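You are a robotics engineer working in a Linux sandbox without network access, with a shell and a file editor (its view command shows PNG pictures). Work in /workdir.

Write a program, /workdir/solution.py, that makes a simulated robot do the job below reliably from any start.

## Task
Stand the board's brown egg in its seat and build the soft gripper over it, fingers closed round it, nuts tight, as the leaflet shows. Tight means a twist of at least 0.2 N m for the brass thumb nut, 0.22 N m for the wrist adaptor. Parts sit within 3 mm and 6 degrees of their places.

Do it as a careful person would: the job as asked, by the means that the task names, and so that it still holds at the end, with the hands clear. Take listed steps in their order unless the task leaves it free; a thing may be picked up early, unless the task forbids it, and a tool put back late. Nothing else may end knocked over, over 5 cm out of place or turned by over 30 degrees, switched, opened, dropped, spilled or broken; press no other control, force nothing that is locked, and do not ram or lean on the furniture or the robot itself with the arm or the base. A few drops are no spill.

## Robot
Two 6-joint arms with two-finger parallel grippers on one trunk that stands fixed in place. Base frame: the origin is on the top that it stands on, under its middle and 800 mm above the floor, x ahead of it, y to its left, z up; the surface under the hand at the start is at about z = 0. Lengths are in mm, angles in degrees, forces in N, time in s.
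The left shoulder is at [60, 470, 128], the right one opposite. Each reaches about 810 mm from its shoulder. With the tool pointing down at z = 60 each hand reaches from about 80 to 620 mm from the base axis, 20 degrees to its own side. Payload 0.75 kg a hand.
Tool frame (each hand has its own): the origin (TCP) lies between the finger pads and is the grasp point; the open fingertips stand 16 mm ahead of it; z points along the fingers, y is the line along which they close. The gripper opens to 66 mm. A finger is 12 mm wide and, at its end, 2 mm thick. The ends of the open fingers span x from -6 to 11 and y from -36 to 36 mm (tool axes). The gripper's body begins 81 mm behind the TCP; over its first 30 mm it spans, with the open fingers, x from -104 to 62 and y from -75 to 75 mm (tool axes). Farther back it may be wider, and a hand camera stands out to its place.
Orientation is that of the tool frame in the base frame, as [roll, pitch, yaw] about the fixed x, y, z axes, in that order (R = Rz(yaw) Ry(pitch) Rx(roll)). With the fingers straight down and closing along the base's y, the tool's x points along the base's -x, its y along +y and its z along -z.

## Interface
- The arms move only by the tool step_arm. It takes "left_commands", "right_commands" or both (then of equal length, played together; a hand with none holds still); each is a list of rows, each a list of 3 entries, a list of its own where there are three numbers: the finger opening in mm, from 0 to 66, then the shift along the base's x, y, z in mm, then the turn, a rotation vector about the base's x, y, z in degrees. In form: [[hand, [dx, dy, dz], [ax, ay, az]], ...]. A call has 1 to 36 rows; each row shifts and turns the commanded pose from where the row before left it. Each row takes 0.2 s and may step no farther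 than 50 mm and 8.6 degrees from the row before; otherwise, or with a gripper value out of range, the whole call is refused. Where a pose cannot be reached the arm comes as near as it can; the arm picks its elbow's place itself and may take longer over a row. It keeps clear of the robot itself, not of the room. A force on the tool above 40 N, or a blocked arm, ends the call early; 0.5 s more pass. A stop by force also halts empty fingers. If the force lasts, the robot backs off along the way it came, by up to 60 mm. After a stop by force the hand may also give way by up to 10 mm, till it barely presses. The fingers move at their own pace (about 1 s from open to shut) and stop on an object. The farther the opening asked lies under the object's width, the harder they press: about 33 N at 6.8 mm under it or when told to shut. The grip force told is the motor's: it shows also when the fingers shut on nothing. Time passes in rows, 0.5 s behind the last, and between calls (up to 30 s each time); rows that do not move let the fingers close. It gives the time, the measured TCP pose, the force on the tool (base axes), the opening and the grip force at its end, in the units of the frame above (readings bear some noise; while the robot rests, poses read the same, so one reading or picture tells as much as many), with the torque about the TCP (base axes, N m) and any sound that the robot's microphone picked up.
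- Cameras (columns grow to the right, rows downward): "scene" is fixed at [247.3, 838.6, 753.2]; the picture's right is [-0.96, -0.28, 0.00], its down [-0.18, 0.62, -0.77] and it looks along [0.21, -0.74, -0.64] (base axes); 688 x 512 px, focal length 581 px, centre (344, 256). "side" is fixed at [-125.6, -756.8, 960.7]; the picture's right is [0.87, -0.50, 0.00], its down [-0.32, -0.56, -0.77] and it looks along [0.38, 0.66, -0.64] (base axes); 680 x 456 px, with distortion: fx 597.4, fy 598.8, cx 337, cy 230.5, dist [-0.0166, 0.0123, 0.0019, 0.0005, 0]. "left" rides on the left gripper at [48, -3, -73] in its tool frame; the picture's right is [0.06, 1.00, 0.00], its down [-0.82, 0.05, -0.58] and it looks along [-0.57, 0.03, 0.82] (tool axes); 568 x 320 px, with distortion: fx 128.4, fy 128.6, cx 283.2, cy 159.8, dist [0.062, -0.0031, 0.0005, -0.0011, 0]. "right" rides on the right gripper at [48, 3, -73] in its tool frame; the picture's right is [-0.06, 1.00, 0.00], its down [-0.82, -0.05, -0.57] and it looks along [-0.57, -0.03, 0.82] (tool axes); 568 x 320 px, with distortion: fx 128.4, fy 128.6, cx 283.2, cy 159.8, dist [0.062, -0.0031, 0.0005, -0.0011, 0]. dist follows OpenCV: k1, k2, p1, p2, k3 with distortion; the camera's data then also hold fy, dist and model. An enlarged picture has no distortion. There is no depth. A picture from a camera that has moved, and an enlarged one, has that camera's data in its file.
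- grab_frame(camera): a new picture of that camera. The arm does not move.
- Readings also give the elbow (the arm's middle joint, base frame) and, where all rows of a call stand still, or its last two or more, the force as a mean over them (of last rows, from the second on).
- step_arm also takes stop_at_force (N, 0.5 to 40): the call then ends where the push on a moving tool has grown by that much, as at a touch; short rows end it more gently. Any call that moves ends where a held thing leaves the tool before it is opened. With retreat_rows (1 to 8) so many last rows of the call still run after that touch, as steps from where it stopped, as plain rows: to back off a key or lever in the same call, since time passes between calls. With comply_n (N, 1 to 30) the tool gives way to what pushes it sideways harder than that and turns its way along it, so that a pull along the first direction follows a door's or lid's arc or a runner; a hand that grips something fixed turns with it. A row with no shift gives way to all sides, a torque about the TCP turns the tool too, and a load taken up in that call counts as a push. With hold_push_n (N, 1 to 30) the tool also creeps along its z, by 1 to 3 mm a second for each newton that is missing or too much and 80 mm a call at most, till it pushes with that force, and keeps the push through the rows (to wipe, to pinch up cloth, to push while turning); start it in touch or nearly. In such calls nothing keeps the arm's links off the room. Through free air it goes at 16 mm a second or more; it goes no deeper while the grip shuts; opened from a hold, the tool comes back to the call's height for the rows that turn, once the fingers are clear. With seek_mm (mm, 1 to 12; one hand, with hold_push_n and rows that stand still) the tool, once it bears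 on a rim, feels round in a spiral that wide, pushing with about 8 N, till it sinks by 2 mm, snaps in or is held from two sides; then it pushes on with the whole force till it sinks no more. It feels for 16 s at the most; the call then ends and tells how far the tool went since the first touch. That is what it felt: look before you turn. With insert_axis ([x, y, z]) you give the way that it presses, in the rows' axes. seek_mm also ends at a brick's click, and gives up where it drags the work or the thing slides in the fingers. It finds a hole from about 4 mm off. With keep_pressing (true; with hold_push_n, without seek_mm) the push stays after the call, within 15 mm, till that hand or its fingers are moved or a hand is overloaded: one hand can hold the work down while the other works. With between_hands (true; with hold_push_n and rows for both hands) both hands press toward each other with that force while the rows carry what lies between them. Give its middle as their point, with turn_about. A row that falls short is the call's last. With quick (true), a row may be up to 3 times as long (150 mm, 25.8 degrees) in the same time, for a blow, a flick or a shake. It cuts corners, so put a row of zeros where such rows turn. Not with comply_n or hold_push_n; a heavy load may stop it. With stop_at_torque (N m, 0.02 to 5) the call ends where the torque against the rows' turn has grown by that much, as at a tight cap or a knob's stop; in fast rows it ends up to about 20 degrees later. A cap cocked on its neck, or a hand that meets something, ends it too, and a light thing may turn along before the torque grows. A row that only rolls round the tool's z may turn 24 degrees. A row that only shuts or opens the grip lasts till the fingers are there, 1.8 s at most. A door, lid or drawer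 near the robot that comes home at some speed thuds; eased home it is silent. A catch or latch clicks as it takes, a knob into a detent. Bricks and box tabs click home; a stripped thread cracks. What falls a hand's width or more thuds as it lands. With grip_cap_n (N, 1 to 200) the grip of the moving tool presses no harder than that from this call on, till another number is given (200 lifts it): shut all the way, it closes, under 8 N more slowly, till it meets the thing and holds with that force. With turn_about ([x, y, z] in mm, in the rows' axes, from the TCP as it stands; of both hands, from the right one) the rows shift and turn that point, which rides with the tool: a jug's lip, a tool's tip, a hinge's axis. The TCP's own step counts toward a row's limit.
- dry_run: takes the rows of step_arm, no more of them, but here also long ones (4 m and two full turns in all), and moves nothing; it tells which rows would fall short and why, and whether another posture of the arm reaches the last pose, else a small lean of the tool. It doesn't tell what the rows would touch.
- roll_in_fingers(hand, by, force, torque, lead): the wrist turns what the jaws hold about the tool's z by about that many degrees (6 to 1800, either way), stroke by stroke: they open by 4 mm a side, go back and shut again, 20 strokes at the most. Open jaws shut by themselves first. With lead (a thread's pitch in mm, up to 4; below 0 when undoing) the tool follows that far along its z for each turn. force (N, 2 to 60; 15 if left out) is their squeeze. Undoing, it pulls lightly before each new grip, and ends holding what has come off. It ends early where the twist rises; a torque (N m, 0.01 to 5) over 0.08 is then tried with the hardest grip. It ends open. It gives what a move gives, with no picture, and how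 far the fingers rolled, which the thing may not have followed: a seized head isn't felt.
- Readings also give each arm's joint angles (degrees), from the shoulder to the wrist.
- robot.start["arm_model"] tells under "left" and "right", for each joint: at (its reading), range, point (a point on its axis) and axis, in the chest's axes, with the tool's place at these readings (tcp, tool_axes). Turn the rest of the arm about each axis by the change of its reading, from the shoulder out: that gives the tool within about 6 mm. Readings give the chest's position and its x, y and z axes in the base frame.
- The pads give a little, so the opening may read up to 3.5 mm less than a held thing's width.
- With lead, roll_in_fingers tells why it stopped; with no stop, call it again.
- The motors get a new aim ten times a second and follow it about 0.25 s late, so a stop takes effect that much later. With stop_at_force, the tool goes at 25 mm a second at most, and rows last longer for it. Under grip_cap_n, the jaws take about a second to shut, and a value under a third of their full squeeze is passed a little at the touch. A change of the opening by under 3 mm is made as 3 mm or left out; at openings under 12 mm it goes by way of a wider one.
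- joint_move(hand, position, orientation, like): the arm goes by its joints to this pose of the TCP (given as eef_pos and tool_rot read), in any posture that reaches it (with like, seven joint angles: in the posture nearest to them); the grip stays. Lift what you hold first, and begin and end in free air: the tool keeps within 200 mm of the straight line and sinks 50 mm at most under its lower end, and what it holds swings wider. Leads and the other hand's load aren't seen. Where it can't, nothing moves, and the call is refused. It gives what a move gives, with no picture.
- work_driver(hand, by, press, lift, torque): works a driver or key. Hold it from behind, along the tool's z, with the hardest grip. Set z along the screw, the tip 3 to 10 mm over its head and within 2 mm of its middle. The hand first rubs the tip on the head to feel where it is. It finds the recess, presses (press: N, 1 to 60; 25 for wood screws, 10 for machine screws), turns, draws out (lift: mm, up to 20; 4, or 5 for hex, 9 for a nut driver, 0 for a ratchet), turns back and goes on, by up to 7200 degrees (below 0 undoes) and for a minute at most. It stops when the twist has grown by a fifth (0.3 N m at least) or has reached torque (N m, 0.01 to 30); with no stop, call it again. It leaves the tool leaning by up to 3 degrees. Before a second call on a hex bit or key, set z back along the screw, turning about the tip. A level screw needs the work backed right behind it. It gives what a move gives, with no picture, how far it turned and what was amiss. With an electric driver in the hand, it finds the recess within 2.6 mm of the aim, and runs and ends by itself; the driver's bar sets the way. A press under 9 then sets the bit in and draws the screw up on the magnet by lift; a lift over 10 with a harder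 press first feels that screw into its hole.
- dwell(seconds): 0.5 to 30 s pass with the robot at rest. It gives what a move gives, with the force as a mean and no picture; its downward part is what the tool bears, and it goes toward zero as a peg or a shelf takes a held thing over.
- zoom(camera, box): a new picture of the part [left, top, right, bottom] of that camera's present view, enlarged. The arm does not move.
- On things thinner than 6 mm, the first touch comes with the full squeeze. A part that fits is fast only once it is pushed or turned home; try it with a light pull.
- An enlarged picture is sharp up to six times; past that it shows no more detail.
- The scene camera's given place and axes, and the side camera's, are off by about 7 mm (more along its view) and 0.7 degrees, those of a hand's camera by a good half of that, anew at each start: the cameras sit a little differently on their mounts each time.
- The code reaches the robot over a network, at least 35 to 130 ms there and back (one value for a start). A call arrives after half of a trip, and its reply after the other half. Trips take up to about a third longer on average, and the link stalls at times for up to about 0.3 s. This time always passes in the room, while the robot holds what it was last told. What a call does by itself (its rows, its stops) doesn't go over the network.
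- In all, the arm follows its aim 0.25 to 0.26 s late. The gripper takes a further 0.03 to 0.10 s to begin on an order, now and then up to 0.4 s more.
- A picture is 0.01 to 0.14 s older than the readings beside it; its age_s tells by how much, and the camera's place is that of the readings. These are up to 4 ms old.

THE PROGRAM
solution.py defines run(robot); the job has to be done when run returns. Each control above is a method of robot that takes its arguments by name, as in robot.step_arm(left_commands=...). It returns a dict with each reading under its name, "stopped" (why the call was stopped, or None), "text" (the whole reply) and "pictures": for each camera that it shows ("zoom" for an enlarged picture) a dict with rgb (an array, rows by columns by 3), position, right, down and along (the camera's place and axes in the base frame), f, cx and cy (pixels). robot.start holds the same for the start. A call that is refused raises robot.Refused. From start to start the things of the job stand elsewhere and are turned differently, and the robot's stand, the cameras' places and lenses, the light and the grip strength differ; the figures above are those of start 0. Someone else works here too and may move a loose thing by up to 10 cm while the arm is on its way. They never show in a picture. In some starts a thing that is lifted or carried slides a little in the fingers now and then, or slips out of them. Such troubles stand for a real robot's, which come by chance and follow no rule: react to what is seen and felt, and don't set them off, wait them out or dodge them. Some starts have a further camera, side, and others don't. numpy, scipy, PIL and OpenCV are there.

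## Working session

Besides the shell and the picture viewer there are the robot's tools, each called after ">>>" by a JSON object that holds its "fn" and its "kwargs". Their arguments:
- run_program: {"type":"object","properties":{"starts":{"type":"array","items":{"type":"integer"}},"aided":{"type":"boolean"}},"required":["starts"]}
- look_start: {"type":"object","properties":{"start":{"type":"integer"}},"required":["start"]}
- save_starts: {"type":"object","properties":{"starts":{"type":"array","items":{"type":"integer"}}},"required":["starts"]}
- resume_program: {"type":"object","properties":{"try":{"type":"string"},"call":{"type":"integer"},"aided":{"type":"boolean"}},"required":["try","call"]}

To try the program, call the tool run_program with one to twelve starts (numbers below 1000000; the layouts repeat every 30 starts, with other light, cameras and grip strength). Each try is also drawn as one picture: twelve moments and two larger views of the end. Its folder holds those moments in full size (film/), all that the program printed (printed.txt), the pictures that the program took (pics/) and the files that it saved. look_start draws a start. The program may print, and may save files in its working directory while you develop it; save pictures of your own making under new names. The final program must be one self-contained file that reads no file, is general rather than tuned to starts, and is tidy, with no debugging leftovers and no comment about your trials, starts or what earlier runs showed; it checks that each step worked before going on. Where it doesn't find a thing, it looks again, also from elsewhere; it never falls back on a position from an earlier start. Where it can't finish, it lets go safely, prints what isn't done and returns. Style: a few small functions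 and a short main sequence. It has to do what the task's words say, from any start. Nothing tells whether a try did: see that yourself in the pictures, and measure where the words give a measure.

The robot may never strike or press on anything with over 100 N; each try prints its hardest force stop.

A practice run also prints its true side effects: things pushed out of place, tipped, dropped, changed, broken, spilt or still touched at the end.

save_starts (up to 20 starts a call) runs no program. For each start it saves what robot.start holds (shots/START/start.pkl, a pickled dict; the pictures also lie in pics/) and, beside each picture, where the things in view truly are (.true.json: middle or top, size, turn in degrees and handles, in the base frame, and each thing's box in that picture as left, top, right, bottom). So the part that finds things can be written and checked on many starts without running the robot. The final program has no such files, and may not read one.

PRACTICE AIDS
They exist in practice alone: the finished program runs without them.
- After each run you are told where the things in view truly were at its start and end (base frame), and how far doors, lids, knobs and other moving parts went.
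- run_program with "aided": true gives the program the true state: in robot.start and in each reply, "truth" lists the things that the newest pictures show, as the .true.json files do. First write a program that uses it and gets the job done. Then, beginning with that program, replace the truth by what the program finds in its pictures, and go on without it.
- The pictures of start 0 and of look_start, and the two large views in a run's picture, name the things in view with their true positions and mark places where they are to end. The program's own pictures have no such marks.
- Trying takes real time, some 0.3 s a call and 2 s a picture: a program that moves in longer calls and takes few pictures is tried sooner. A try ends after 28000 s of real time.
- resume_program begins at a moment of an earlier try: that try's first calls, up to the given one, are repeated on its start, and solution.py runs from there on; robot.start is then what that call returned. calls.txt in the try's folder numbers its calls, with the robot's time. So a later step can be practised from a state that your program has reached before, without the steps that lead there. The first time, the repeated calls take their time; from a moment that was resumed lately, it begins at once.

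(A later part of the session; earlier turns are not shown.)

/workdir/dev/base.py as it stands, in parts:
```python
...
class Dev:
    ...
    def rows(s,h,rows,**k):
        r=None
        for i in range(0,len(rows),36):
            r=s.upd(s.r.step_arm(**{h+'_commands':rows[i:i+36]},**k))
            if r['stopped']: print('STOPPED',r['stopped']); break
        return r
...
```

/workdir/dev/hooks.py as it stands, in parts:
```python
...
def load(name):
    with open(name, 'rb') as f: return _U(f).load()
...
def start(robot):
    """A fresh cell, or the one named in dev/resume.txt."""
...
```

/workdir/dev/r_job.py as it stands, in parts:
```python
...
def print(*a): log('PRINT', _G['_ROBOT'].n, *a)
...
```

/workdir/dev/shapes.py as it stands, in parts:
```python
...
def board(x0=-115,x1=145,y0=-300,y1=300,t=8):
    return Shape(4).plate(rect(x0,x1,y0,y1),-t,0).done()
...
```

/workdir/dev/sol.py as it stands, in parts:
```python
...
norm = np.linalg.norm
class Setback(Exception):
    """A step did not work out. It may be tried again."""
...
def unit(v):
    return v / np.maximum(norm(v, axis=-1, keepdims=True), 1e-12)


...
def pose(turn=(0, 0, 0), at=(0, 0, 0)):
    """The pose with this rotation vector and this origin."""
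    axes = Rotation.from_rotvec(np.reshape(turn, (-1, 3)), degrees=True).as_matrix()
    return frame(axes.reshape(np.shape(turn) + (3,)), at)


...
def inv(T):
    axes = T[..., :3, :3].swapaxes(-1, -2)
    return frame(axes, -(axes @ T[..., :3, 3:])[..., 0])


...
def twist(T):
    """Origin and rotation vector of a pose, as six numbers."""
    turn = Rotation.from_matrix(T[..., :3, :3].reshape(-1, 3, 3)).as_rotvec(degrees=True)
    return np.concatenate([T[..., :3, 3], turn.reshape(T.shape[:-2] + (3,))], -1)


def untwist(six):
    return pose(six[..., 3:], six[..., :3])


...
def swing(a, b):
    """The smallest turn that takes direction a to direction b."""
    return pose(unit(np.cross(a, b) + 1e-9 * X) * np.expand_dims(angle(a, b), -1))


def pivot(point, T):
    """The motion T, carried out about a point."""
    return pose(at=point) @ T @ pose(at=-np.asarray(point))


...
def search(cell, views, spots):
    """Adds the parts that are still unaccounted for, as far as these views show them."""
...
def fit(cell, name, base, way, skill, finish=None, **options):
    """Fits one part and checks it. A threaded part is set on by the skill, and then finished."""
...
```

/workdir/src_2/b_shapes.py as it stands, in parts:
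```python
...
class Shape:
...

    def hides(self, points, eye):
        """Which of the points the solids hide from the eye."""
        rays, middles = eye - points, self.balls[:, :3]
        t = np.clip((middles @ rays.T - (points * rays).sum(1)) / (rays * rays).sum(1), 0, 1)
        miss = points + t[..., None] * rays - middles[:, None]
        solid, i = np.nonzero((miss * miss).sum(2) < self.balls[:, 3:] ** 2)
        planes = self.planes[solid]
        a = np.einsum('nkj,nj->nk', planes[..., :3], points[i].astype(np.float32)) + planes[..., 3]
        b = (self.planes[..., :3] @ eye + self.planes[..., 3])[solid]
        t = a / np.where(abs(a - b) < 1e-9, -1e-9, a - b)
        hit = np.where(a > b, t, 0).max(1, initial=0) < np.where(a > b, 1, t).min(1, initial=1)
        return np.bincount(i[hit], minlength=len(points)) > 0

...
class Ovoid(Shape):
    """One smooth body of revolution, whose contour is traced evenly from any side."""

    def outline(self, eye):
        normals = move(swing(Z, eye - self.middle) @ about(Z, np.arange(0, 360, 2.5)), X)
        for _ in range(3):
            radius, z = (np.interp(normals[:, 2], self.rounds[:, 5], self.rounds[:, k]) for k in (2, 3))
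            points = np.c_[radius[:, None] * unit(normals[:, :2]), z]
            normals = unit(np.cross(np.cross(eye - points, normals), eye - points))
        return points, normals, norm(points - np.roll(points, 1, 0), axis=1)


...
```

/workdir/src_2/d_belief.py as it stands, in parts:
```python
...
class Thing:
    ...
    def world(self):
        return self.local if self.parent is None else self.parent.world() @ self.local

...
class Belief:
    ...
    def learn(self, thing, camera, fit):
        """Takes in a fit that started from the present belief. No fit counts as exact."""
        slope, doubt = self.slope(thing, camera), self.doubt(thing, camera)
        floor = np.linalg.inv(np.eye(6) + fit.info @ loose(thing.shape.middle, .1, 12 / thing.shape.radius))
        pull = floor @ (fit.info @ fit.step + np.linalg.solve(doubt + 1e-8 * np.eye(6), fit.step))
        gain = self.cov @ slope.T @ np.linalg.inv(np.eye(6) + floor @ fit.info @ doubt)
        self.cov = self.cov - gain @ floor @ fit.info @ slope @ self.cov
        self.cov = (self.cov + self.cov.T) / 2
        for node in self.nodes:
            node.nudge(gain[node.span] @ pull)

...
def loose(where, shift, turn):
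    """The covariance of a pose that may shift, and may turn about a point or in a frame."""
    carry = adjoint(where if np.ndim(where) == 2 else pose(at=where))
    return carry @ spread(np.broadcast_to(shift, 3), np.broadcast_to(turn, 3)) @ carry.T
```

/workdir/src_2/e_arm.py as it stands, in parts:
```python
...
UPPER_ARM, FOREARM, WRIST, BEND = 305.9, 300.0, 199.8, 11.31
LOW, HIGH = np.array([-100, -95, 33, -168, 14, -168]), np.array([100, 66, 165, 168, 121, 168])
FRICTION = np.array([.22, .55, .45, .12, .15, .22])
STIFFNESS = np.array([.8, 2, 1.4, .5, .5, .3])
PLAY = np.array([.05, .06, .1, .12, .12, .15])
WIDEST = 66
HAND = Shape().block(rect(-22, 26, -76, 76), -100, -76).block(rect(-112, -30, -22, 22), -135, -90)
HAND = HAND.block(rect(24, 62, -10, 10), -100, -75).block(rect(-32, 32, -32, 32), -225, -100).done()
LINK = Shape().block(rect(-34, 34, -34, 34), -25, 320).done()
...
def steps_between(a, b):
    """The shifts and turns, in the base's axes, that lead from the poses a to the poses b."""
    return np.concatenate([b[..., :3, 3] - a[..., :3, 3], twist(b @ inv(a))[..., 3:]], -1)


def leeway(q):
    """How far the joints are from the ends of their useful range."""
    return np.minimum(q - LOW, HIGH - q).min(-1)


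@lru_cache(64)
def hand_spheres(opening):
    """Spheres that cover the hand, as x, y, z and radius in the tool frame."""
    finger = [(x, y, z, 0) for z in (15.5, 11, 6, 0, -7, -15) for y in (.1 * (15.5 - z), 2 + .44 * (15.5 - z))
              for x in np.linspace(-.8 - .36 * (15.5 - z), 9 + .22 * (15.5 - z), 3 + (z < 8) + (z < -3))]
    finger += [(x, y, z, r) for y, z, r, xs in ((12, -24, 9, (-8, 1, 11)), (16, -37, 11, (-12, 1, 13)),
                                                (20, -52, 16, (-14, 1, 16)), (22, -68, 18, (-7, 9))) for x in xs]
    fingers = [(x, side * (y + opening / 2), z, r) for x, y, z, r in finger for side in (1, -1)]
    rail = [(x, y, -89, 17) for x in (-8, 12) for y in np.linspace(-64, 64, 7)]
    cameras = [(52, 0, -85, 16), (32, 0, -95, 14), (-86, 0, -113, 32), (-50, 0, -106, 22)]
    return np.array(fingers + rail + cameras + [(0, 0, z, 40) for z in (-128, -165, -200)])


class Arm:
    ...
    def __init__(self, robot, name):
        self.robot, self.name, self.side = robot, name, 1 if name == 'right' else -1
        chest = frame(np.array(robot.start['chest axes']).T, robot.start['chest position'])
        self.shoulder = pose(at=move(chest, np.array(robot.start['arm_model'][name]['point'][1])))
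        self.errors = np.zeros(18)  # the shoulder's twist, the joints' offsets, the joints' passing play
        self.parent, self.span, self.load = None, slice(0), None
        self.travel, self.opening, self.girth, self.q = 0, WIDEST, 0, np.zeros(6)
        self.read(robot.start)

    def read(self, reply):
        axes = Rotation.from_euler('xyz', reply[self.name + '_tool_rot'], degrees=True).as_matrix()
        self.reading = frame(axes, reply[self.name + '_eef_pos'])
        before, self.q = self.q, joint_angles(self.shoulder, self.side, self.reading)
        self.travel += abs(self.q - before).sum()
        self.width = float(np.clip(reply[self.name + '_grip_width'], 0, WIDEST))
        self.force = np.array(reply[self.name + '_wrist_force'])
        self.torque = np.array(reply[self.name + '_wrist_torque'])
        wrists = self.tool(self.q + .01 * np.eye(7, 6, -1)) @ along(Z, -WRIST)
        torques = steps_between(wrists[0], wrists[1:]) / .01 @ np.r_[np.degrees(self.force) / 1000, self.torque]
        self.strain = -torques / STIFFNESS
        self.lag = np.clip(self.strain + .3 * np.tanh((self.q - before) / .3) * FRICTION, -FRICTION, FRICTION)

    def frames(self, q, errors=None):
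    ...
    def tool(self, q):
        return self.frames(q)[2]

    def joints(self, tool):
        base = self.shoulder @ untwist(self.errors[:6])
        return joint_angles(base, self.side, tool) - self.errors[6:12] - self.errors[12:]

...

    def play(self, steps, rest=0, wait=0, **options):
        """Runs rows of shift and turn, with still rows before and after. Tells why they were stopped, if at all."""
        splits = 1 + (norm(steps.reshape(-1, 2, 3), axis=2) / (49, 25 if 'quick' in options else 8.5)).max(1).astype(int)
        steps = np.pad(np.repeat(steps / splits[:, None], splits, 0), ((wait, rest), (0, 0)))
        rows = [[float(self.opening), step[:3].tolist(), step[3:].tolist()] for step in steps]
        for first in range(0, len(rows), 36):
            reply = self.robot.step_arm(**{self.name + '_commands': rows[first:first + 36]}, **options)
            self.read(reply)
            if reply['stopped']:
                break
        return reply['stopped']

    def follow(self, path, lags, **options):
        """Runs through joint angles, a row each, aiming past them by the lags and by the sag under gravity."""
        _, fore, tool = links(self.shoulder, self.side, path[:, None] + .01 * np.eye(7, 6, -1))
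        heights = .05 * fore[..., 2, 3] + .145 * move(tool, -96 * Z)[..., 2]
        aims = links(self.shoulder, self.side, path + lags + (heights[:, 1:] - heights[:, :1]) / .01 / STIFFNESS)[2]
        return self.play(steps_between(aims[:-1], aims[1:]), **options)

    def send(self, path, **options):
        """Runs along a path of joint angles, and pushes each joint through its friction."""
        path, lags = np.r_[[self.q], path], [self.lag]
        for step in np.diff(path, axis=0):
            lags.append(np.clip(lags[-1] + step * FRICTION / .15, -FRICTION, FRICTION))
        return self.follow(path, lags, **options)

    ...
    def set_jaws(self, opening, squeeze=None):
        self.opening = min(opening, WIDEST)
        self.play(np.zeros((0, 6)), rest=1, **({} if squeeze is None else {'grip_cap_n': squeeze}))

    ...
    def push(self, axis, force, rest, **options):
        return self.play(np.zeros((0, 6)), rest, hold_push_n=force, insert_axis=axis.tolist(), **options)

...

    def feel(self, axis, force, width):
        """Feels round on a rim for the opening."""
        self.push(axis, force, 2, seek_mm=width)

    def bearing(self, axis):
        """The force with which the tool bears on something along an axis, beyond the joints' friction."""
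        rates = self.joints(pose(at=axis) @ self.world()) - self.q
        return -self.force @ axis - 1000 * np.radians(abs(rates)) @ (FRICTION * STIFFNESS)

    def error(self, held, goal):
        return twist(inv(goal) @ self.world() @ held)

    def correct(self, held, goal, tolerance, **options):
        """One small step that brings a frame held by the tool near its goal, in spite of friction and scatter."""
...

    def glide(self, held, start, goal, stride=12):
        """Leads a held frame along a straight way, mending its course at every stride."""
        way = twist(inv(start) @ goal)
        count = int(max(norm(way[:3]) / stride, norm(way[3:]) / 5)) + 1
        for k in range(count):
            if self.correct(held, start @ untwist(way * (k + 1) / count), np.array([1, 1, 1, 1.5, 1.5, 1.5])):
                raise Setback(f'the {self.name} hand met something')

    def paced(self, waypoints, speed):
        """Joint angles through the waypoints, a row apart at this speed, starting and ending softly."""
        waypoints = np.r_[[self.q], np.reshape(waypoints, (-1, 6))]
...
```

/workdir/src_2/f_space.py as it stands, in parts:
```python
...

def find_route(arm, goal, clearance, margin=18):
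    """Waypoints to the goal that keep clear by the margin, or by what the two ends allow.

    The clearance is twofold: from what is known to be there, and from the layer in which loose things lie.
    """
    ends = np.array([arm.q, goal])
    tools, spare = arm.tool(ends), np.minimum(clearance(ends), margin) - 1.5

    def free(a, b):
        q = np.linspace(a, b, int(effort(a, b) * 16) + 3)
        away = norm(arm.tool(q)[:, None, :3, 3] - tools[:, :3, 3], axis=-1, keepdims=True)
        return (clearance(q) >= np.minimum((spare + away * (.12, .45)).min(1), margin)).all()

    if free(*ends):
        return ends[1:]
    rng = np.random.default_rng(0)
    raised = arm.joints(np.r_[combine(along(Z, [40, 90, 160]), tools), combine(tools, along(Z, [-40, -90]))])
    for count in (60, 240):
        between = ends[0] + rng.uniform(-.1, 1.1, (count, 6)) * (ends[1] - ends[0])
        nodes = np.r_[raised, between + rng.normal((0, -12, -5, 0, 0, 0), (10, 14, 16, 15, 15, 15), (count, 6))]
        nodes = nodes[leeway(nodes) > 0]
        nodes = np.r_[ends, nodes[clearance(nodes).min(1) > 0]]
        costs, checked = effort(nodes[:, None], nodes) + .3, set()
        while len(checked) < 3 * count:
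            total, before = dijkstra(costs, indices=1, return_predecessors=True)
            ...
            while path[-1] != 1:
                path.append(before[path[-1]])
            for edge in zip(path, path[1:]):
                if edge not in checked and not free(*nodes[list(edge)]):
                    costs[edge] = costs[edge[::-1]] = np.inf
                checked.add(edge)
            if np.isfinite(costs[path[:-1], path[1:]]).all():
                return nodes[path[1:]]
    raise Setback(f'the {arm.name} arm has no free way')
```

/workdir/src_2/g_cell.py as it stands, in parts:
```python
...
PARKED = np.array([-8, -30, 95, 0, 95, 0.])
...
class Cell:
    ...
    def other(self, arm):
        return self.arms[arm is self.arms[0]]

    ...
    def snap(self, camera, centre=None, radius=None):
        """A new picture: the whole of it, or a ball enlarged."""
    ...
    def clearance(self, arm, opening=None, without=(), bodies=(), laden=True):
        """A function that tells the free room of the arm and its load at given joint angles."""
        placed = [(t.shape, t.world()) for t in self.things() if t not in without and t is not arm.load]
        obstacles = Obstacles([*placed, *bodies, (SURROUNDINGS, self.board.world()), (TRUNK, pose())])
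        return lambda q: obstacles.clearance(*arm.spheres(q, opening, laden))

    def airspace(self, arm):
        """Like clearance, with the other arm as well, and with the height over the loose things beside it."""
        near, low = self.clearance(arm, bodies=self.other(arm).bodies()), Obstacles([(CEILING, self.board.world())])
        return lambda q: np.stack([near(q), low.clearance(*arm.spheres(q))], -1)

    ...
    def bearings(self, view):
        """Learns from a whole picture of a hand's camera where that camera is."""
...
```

View /workdir/pics/m.png

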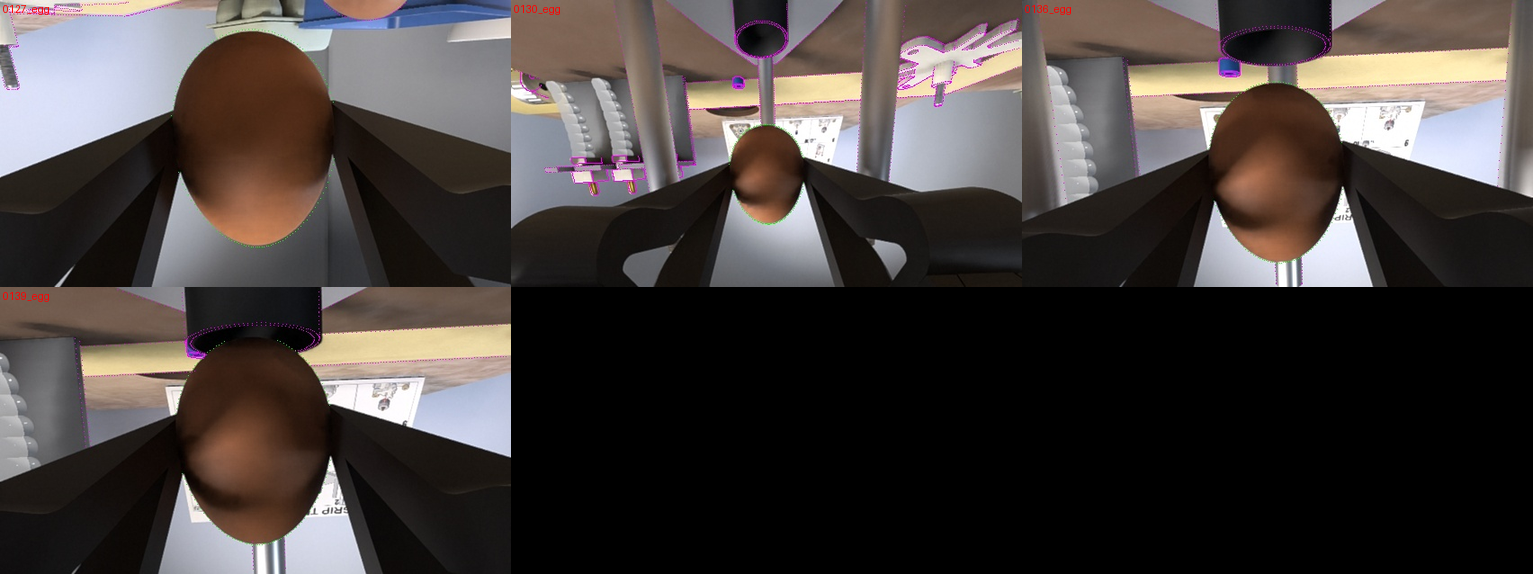

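```bash
cd /workdir; python3 - <<'E'
import json,glob
f=glob.glob('shots/3/pics/*scene.true.json')[0]; d=json.load(open(f)); print([k for k in d if k!='things'])
for t in d['things']:
    if t['name'] in ('test egg','seal ring','bellows finger','trial stand'): print(t)
E
grep -n "aided\|truth" dev/r_*.py dev/hooks.py | head
```

```text
['time_s']
{'name': 'test egg', 'centre': [507.0, 23.0, 34.0], 'size': [43.0, 43.0, 57.0], 'yaw': -105.0, 'tilt': 88, 'foot_top_z': [2.0, 65.0], 'box': [284, 280, 317, 306]}
{'name': 'bellows finger', 'centre': [407.0, -144.0, 109.0], 'size': [29.0, 28.0, 142.0], 'yaw': 0.0, 'tilt': 0, 'foot_top_z': [38.0, 180.0], 'box': [357, 167, 372, 236]}
{'name': 'seal ring', 'centre': [383.0, -317.0, 12.0], 'size': [16.0, 16.0, 10.0], 'yaw': -2.0, 'tilt': 90, 'foot_top_z': [2.0, 23.0]}
{'name': 'bellows finger', 'centre': [407.0, -200.0, 109.0], 'size': [29.0, 28.0, 142.0], 'yaw': 0.0, 'tilt': 0, 'foot_top_z': [38.0, 180.0], 'box': [359, 151, 373, 219]}
{'name': 'seal ring', 'centre': [421.0, -77.0, 28.0], 'size': [16.0, 16.0, 10.0], 'yaw': -175.0, 'tilt': 0, 'foot_top_z': [23.0, 33.0], 'box': [350, 256, 359, 265]}
{'name': 'bellows finger', 'centre': [406.0, -256.0, 109.0], 'size': [29.0, 28.0, 142.0], 'yaw': 0.0, 'tilt': 0, 'foot_top_z': [38.0, 180.0], 'box': [360, 137, 374, 204]}
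{'name': 'seal ring', 'centre': [451.0, -166.0, 28.0], 'size': [16.0, 16.0, 10.0], 'yaw': -118.0, 'tilt': 0, 'foot_top_z': [23.0, 33.0], 'box': [337, 227, 346, 236]}
{'name': 'trial stand', 'centre': [326.0, 0.0, 110.0], 'size': [157.0, 144.0, 174.0], 'yaw': -90.0, 'tilt': 0, 'foot_top_z': [23.0, 196.0], 'box': [366, 186, 456, 327]}
```

```bash
cd /workdir; for s in 62 70 73 79 80; do echo == $s; awk '/^FIT finger/{on=1} /^FIT ring/{on=0} on' runs/043_start$s/log.txt | grep -E "^(easiest|pick|put_down|draw_out|FIT|slide)|see [0-9]+ (left|right) finger" | awk '/^pick/{p=1; print; next} /see/{ if(p){print; p=0}; next} {print}' | sed -E 's/ +see //; s/score //g; s/ sur [0-9]+//g; s/doubt.*//; s/calls //; s/ cpu [0-9.]+//; s/^easiest.*(left|right) theta/  plan \1 theta/' | grep -v "^draw_out.* t " | uniq | cut -c1-120 | head -17; done
```

```text
== 62
FIT finger 1
  plan right theta 0 tilt 0 rest None
pick finger 266-280 t 362 back 50 width 18.0 off [-1.   0.3  0.4  1.1  1.1 -0.3]
291 right finger True 0.77 seen 183 step [ 1.7 -0.1 -2.4  0.2  2.8  0. ] 
put_down 299-327 t 397 
  plan right theta 10 tilt 10 rest None
pick finger 327-340 t 408 back 50 width 18.0 off [ 0.2  0.2 -0.1  0.6  1.  -0.2]
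351 right finger True 0.70 seen 179 step [ 0.3  0.5 -0.5  0.7 -0.1  0.1] 
slide 359-424 t 476 
  plan right theta 10 tilt 9 rest None
pick finger 451-467 t 522 back 50 width 18.0 off [-0.9  0.3  0.2  0.9  0.5 -0.2]
472 right finger True 0.80 seen 177 step [ 0.6 -0.  -1.6 -0.5 -2.6 -0. ] 
slide 467-472 t 524 
FIT finger 2
  plan right theta 30 tilt 30 rest None
pick finger 483-494 t 550 back 50 width 18.0 off [ 0.9 -0.3  0.5 -1.3 -0.7  0.1]
505 right finger True 0.77 seen 220 step [ 0.8 -0.2 -1.1  0.   2.2  0.4] 
== 70
FIT finger 1
  plan right theta 0 tilt 0 rest [  92.8 -256.   122.     0.     0.   180. ]
pick finger 240-254 t 360 back 50 width 17.8 off [-0.   0.5  1.1  1.6  0.4 -0.7]
265 right finger True 0.79 seen 184 step [ 2.1 -0.  -4.3  0.9  2.8 -1.5] 
put_down 265-284 t 391 
  plan right theta 40 tilt 41 rest None
pick finger 284-299 SETBACK the right hand met something
  plan right theta 40 tilt 43 rest None
315 right finger True 0.72 seen 167 step [ 0.3 -0.8 -3.2  0.1 -0.6  0.2] 
  plan right theta 30 tilt 30 rest None
pick finger 315-327 t 438 back 50 width 6.4 off [ 1.  -0.1 -1.1 -0.4  0.5 -0.5]
338 right finger False 0.41 seen 235 / 0.45 seen 255 / 0.43 seen 145 step [ -1.6 -13.2   6.9 -28.2   1.4 -13.3] 
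draw_out 327-338 SETBACK the finger has slipped
draw_out 343-345 SETBACK the right hand met something
put_down 354-377 t 511 
FIT finger 2
  plan left theta 30 tilt 30 rest None
== 73
FIT finger 1
  plan left theta 10 tilt 10 rest None
pick finger 265-277 t 345 back 50 width 17.7 off [ 0.6  0.4 -1.3  1.4 -1.3  0.2]
288 left finger True 0.74 seen 134 step [-3.7 -0.3 -1.5 -1.7 10.9  0.1] 
slide 296-402 t 440 
FIT finger 2
  plan left theta 30 tilt 29 rest None
pick finger 414-430 t 474 back 50 width 17.7 off [ 0.8  0.2  0.9  0.9 -1.   0.1]
441 left finger True 0.80 seen 104 step [-0.   0.1 -1.9 -0.8  0.4 -1.2] 
slide 449-480 t 509 
FIT finger 3
  plan left theta 40 tilt 40 rest None
pick finger 488-504 t 530 back 50 width 13.8 off [-0.5  0.4  0.2  1.3  1.4 -0.3]
515 left finger True 0.74 seen 198 step [ 0.1 -1.6 -0.5 -0.3 -0.4  0.5] 
slide 523-569 t 575 
== 79
FIT finger 1
  plan right theta 10 tilt 10 rest None
pick finger 275-290 t 370 back 50 width 18.0 off [0.2 0.1 0.4 0.6 1.  0.2]
301 right finger True 0.68 seen 169 step [ 1.1  0.5 -0.4  0.7 -0.3  0.5] 
slide 309-363 t 429 
FIT finger 2
  plan right theta 30 tilt 30 rest None
pick finger 371-384 t 454 back 50 width 18.0 off [-1.   0.4 -0.8  1.3  1.5 -0.4]
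395 right finger True 0.76 seen 225 step [ 0.6 -0.1 -0.2  1.5 -0.5  0.9] 
slide 403-608 t 634 
FIT finger 3
  plan right theta 0 tilt 1 rest None
pick finger 622-634 t 666 back 50 width 18.0 off [0.2 0.2 0.4 0.7 1.3 0. ]
645 right finger True 0.78 seen 184 step [ 1.8 -0.2 -3.2 -0.   2.8  0.2] 
slide 653-740 t 743 
== 80
FIT finger 1
  plan right theta 30 tilt 30 rest None
pick finger 112-128 t 216 back 50 width 13.7 off [ 0.5 -0.3 -0.3 -1.3  1.7 -0.7]
139 right finger True 0.73 seen 107 step [ 0.2 -1.6 -0.4 -2.  -1.1  0.2] 
slide 147-242 t 309 
FIT finger 2
  plan right theta 30 tilt 30 rest None
pick finger 250-263 t 332 back 50 width 17.8 off [ 0.4  0.2  0.7  0.7  1.2 -0.2]
274 right finger True 0.79 seen 223 step [ 1.7 -0.2 -1.3 -0.2  0.4 -1.3] 
slide 283-347 t 402 
FIT finger 3
  plan right theta 10 tilt 10 rest None
pick finger 358-370 t 429 back 50 width 17.8 off [-0.   0.3 -0.6  1.1  1.2  0.4]
381 right finger True 0.75 seen 166 step [ 1.1  0.2 -3.5  1.   2.9  0. ] 
put_down 389-416 t 466 
  plan right theta 10 tilt 10 rest None
pick finger 416-431 t 478 back 50 width 17.7 off [ 3.   0.2  3.   0.6  0.8 -0.1]
```

```bash
cd /workdir; cat > /tmp/ed.py <<'E'
import re
def sub(f, a, b, n=1):
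    s = open('/workdir/src/' + f).read()
    assert s.count(a) >= 1, (f, a)
    assert n != 1 or s.count(a) == 1, (f, a, s.count(a))
    open('/workdir/src/' + f, 'w').write(s.replace(a, b))
def fn(f, name, new, indent=''):
    """Replaces a whole def."""
    s = open('/workdir/src/' + f).read()
    m = re.search(r'^%sdef %s\(.*?(?=^\n%s(?:%s\S|\Z)|^\n\n\S|\n*\Z)' % (indent, name, '' if indent else '\n', indent), s, re.S | re.M)
    assert m, (f, name)
    tail = s[m.end():]
    new = new.strip('\n') + ('\n' if tail.strip() else '') if new.strip() else ''
    if not new: tail = tail[1 if indent else 2:]
    open('/workdir/src/' + f, 'w').write(s[:m.start()] + new + tail)
E
cat > /tmp/e1.py <<'E'
exec(open('/tmp/ed.py').read())
f = 'e_arm.py'
sub(f, "np.array([-100, -95, 33, -168, 14, -168])", "np.array([-100, -95, 23, -168, 14, -168])")
sub(f, "WIDEST = 66\n", "WIDEST = 66\nROUGHLY = np.array([1, 1, 1, 1.5, 1.5, 1.5])\n")
fn(f, 'leeway', '''
def leeway(q):
    """How far the joints are from the ends of their useful range. A nearly straight elbow steers badly."""
    return np.minimum((q - LOW) * (1, 1, .25, 1, 1, 1), HIGH - q).min(-1)
''')
sub(f, '''    finger += [(x, y, z, r) for y, z, r, xs in ((12, -24, 9, (-8, 1, 11)), (16, -37, 11, (-12, 1, 13)),
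                                                (20, -52, 16, (-14, 1, 16)), (22, -68, 18, (-7, 9))) for x in xs]
''', '''    finger += [(x, y, z, r) for y, z, r, xs in ((12, -24, 9, (-8, 1, 11)), (15, -37, 11, (-12, 1, 13)),
                                                (16, -53, 13, (-16, 1, 18)), (16, -70, 13, (-9, 9))) for x in xs]
''')
sub(f, '''    rail = [(x, y, -89, 17) for x in (-8, 12) for y in np.linspace(-64, 64, 7)]
    cameras = [(52, 0, -85, 16), (32, 0, -95, 14), (-86, 0, -113, 32), (-50, 0, -106, 22)]
    return np.array(fingers + rail + cameras + [(0, 0, z, 40) for z in (-128, -165, -200)])
''', '''    rail = [(x, y, z, 7) for x, z in ((-24, -97), (-13, -87), (13, -87), (24, -97)) for y in np.linspace(-69, 69, 13)]
    rail += [(x, y, z, 0) for x, z in ((-30, -96), (-19, -81), (19, -81), (30, -96)) for y in (-75, 75)]
    cameras = [(x, y, z, 13.5) for x, z in ((-96, -111), (-78, -119)) for y in (-10, 10)]
    cameras += [(x, y, z, 2) for x, z in ((-109, -116), (-101, -97), (-64, -114)) for y in (-19, 19)]
    body = [(53, -83, 12.5), (35, -84, 7), (-33, -94, 11), (-52, -125, 13), (-24, -120, 21), (-2, -120, 20),
            (0, -160, 36), (0, -200, 40)]
    return np.array(fingers + rail + cameras + [(x, 0, z, r) for x, z, r in body])
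''')
sub(f, "        self.parent, self.span, self.load = None, slice(0), None\n", "        self.parent, self.span, self.load, self.moored = None, slice(0), None, False\n")
sub(f, '''        self.strain = -torques / STIFFNESS
        self.lag = np.clip(self.strain + .3 * np.tanh((self.q - before) / .3) * FRICTION, -FRICTION, FRICTION)
''', '''        if not self.moored:  # the forces read falsely while the hand grips something that is screwed down
            self.lag = np.clip(.3 * np.tanh((self.q - before) / .3) * FRICTION - torques / STIFFNESS, -FRICTION, FRICTION)
''')
sub(f, '''        return self.play(steps_between(aims[:-1], aims[1:]), **options)
''', '''        self.lag = lags[-1]
        return self.play(steps_between(aims[:-1], aims[1:]), **options)
''')
fn(f, 'steer', '', '    ')
sub(f, '''    def play(self, steps, rest=0, wait=0, **options):
        """Runs rows of shift and turn, with still rows before and after. Tells why they were stopped, if at all."""''',
 '''    def play(self, steps, rest=0, **options):
        """Runs rows of shift and turn, and then some still rows. Tells why they were stopped, if at all."""''')
sub(f, "((wait, rest), (0, 0))", "((0, rest), (0, 0))")
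sub(f, '''        self.opening = min(opening, WIDEST)
''', '''        self.opening, self.moored = min(opening, WIDEST), False
''')
sub(f, '''    def feel(self''', '''    def ease(self, axis):
        """Takes off a push, which would otherwise stay."""
        for _ in range(3):
            if self.bearing(axis) > 3:
                self.push(axis, 1, 12)

    def feel(self''')
fn(f, 'settle', '''
    def lead(self, held, goals, tolerance=ROUGHLY):
        """Takes a held frame through poses that lie close together. It gives up where it meets resistance."""
        for goal in goals:
            way = unit((goal - self.world() @ held)[:3, 3])
            if self.correct(held, goal, tolerance) or self.bearing(way) > 11:
                self.ease(way)
                raise Setback(f'the {self.name} hand met something')

    def settle(self, held, goal, tolerance, tries=10):
        """Brings a held frame within the tolerance of its goal, as far as it can."""
        for _ in range(tries):
            if abs(self.error(held, goal) / tolerance).max() > 1:
                self.lead(held, [goal], tolerance)
''', '    ')
fn(f, 'glide', '''
    def glide(self, held, start, goal, stride=12):
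        """Leads a held frame along a straight way."""
        way = twist(inv(start) @ goal)
        count = int(max(norm(way[:3]) / stride, norm(way[3:]) / 5)) + 1
        self.lead(held, start @ untwist(np.outer(np.arange(1, count + 1) / count, way)))

    def near(self, q):
        return norm(self.error(pose(), self.tool(q)) / np.repeat((16, 4), 3)) < 1
''', '    ')
fn(f, 'line', '', '    ')

f = 'f_space.py'
sub(f, '''def find_route(arm, goal, clearance, margin=18):
    """Waypoints to the goal that keep clear by the margin, or by what the two ends allow.
''', '''def escape(arm, q, clearance, need, rng):
    """Joint angles in short steps from q into the open, each step to the roomiest pose nearby."""
    path, room = [q], clearance(q[None])[0]
    while len(path) < 20 and (room < need).any():
        steps = unit(rng.normal(size=(160, 2, 3))) * rng.uniform((5, 0), (11, 3.5), (160, 2))[..., None]
        tools = arm.tool(path[-1]) @ pivot(-60 * Z, untwist(steps.reshape(-1, 6)))
        q = arm.joints(tools)
        rooms = clearance(q)
        worth = 2 * np.minimum(rooms[:, 0], 4) + .5 * np.minimum(rooms[:, 0], 22) + .3 * tools[:, 2, 3]
        best = np.argmax(worth + 2 * np.minimum(leeway(q), 3))
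        path.append(q[best])
        room = rooms[best]
    return np.array(path)


def find_route(arm, goal, clearance, rng, margin=18):
    """Waypoints to the goal that keep clear by the margin, or by what the two ends allow. None if there are none.
''')
sub(f, "    rng = np.random.default_rng(0)\n", "")
sub(f, "    raise Setback(f'the {arm.name} arm has no free way')\n", "")

f = 'g_cell.py'
fn(f, 'go', '''
    def travel(self, arm, goal, space):
        """Takes the arm swiftly round all obstacles to these joint angles. Tells whether it got there."""
        for _ in range(3):
            route = None if arm.near(goal) else find_route(arm, goal, space, self.chance)
            if route is not None and arm.send(arm.paced(route, 200), rest=1):
                raise Setback(f'the {arm.name} arm met something')
        return arm.near(goal)

    def go(self, arm, goal):
        """Takes the arm to these joint angles, with the other arm out of the way. It creeps through tight places."""
        if goal is not PARKED:
            self.go(self.other(arm), PARKED)
        if arm.near(goal):
            return
        space = self.airspace(arm)
        for need in ((9, -99), (20, 15)):
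            arm.lead(pose(), arm.tool(escape(arm, arm.q, space, need, self.chance))[1:])
            end = escape(arm, goal, space, need, self.chance)[::-1]
            if self.travel(arm, end[0], space):
                way = inv(self.board.world()) @ arm.tool(end)
                if len(way) > 1:
                    self.bearings(self.snap(arm.camera))
                    arm.lead(pose(), self.board.world() @ way)
                return
        raise Setback(f'the {arm.name} arm has no free way')
''', '    ')

f = 'b_shapes.py'
sub(f, '''    def hides(self, points, eye):''', '''    def vagueness(self, eye):
        """The covariance that is left in even the best fit of a picture."""
        return loose(self.middle, .1, 12 / self.radius)

    def hides(self, points, eye):''')
sub(f, '''    """One smooth body of revolution, whose contour is traced evenly from any side."""
''', '''    """One smooth body of revolution. Its contour tells how it is turned about the line of sight, but no other turn."""

    def vagueness(self, eye):
        return loose(pose(at=self.middle) @ swing(Z, eye - self.middle), .1, (40, 40, .5))
''')
f = 'd_belief.py'
sub(f, "        floor = np.linalg.inv(np.eye(6) + fit.info @ loose(thing.shape.middle, .1, 12 / thing.shape.radius))\n",
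 "        eye = (inv(thing.world()) @ camera.world())[:3, 3]\n        floor = np.linalg.inv(np.eye(6) + fit.info @ thing.shape.vagueness(eye))\n")
E
python3 /tmp/e1.py && diff src_2/e_arm.py src/e_arm.py | grep -c . && sed -n '/def gripping/,$p' src/e_arm.py | grep -n "def "; tail -c 300 src/e_arm.py; tail -c 200 src/f_space.py
```

```text
109
1:    def gripping(self):
5:    def push(self, axis, force, rest, **options):
8:    def press(self, axis, force):
15:    def ease(self, axis):
21:    def feel(self, axis, force, width):
25:    def bearing(self, axis):
30:    def error(self, held, goal):
33:    def correct(self, held, goal, tolerance, **options):
53:    def lead(self, held, goals, tolerance=ROUGHLY):
61:    def settle(self, held, goal, tolerance, tries=10):
67:    def glide(self, held, start, goal, stride=12):
73:    def near(self, q):
76:    def paced(self, waypoints, speed):
ws = np.r_[0, np.cumsum(rows + 1e-9)]
        count = int(np.ceil(rows[-1]))
        pace = np.r_[.4, np.ones(count - 1), .6] if count > 2 else np.ones(count)
        marks = np.cumsum(pace) / pace.sum() * rows[-1]
        return np.stack([np.interp(marks, rows, column) for column in fine.T], 1)



:
                    costs[edge] = costs[edge[::-1]] = np.inf
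                checked.add(edge)
            if np.isfinite(costs[path[:-1], path[1:]]).all():
                return nodes[path[1:]]
```

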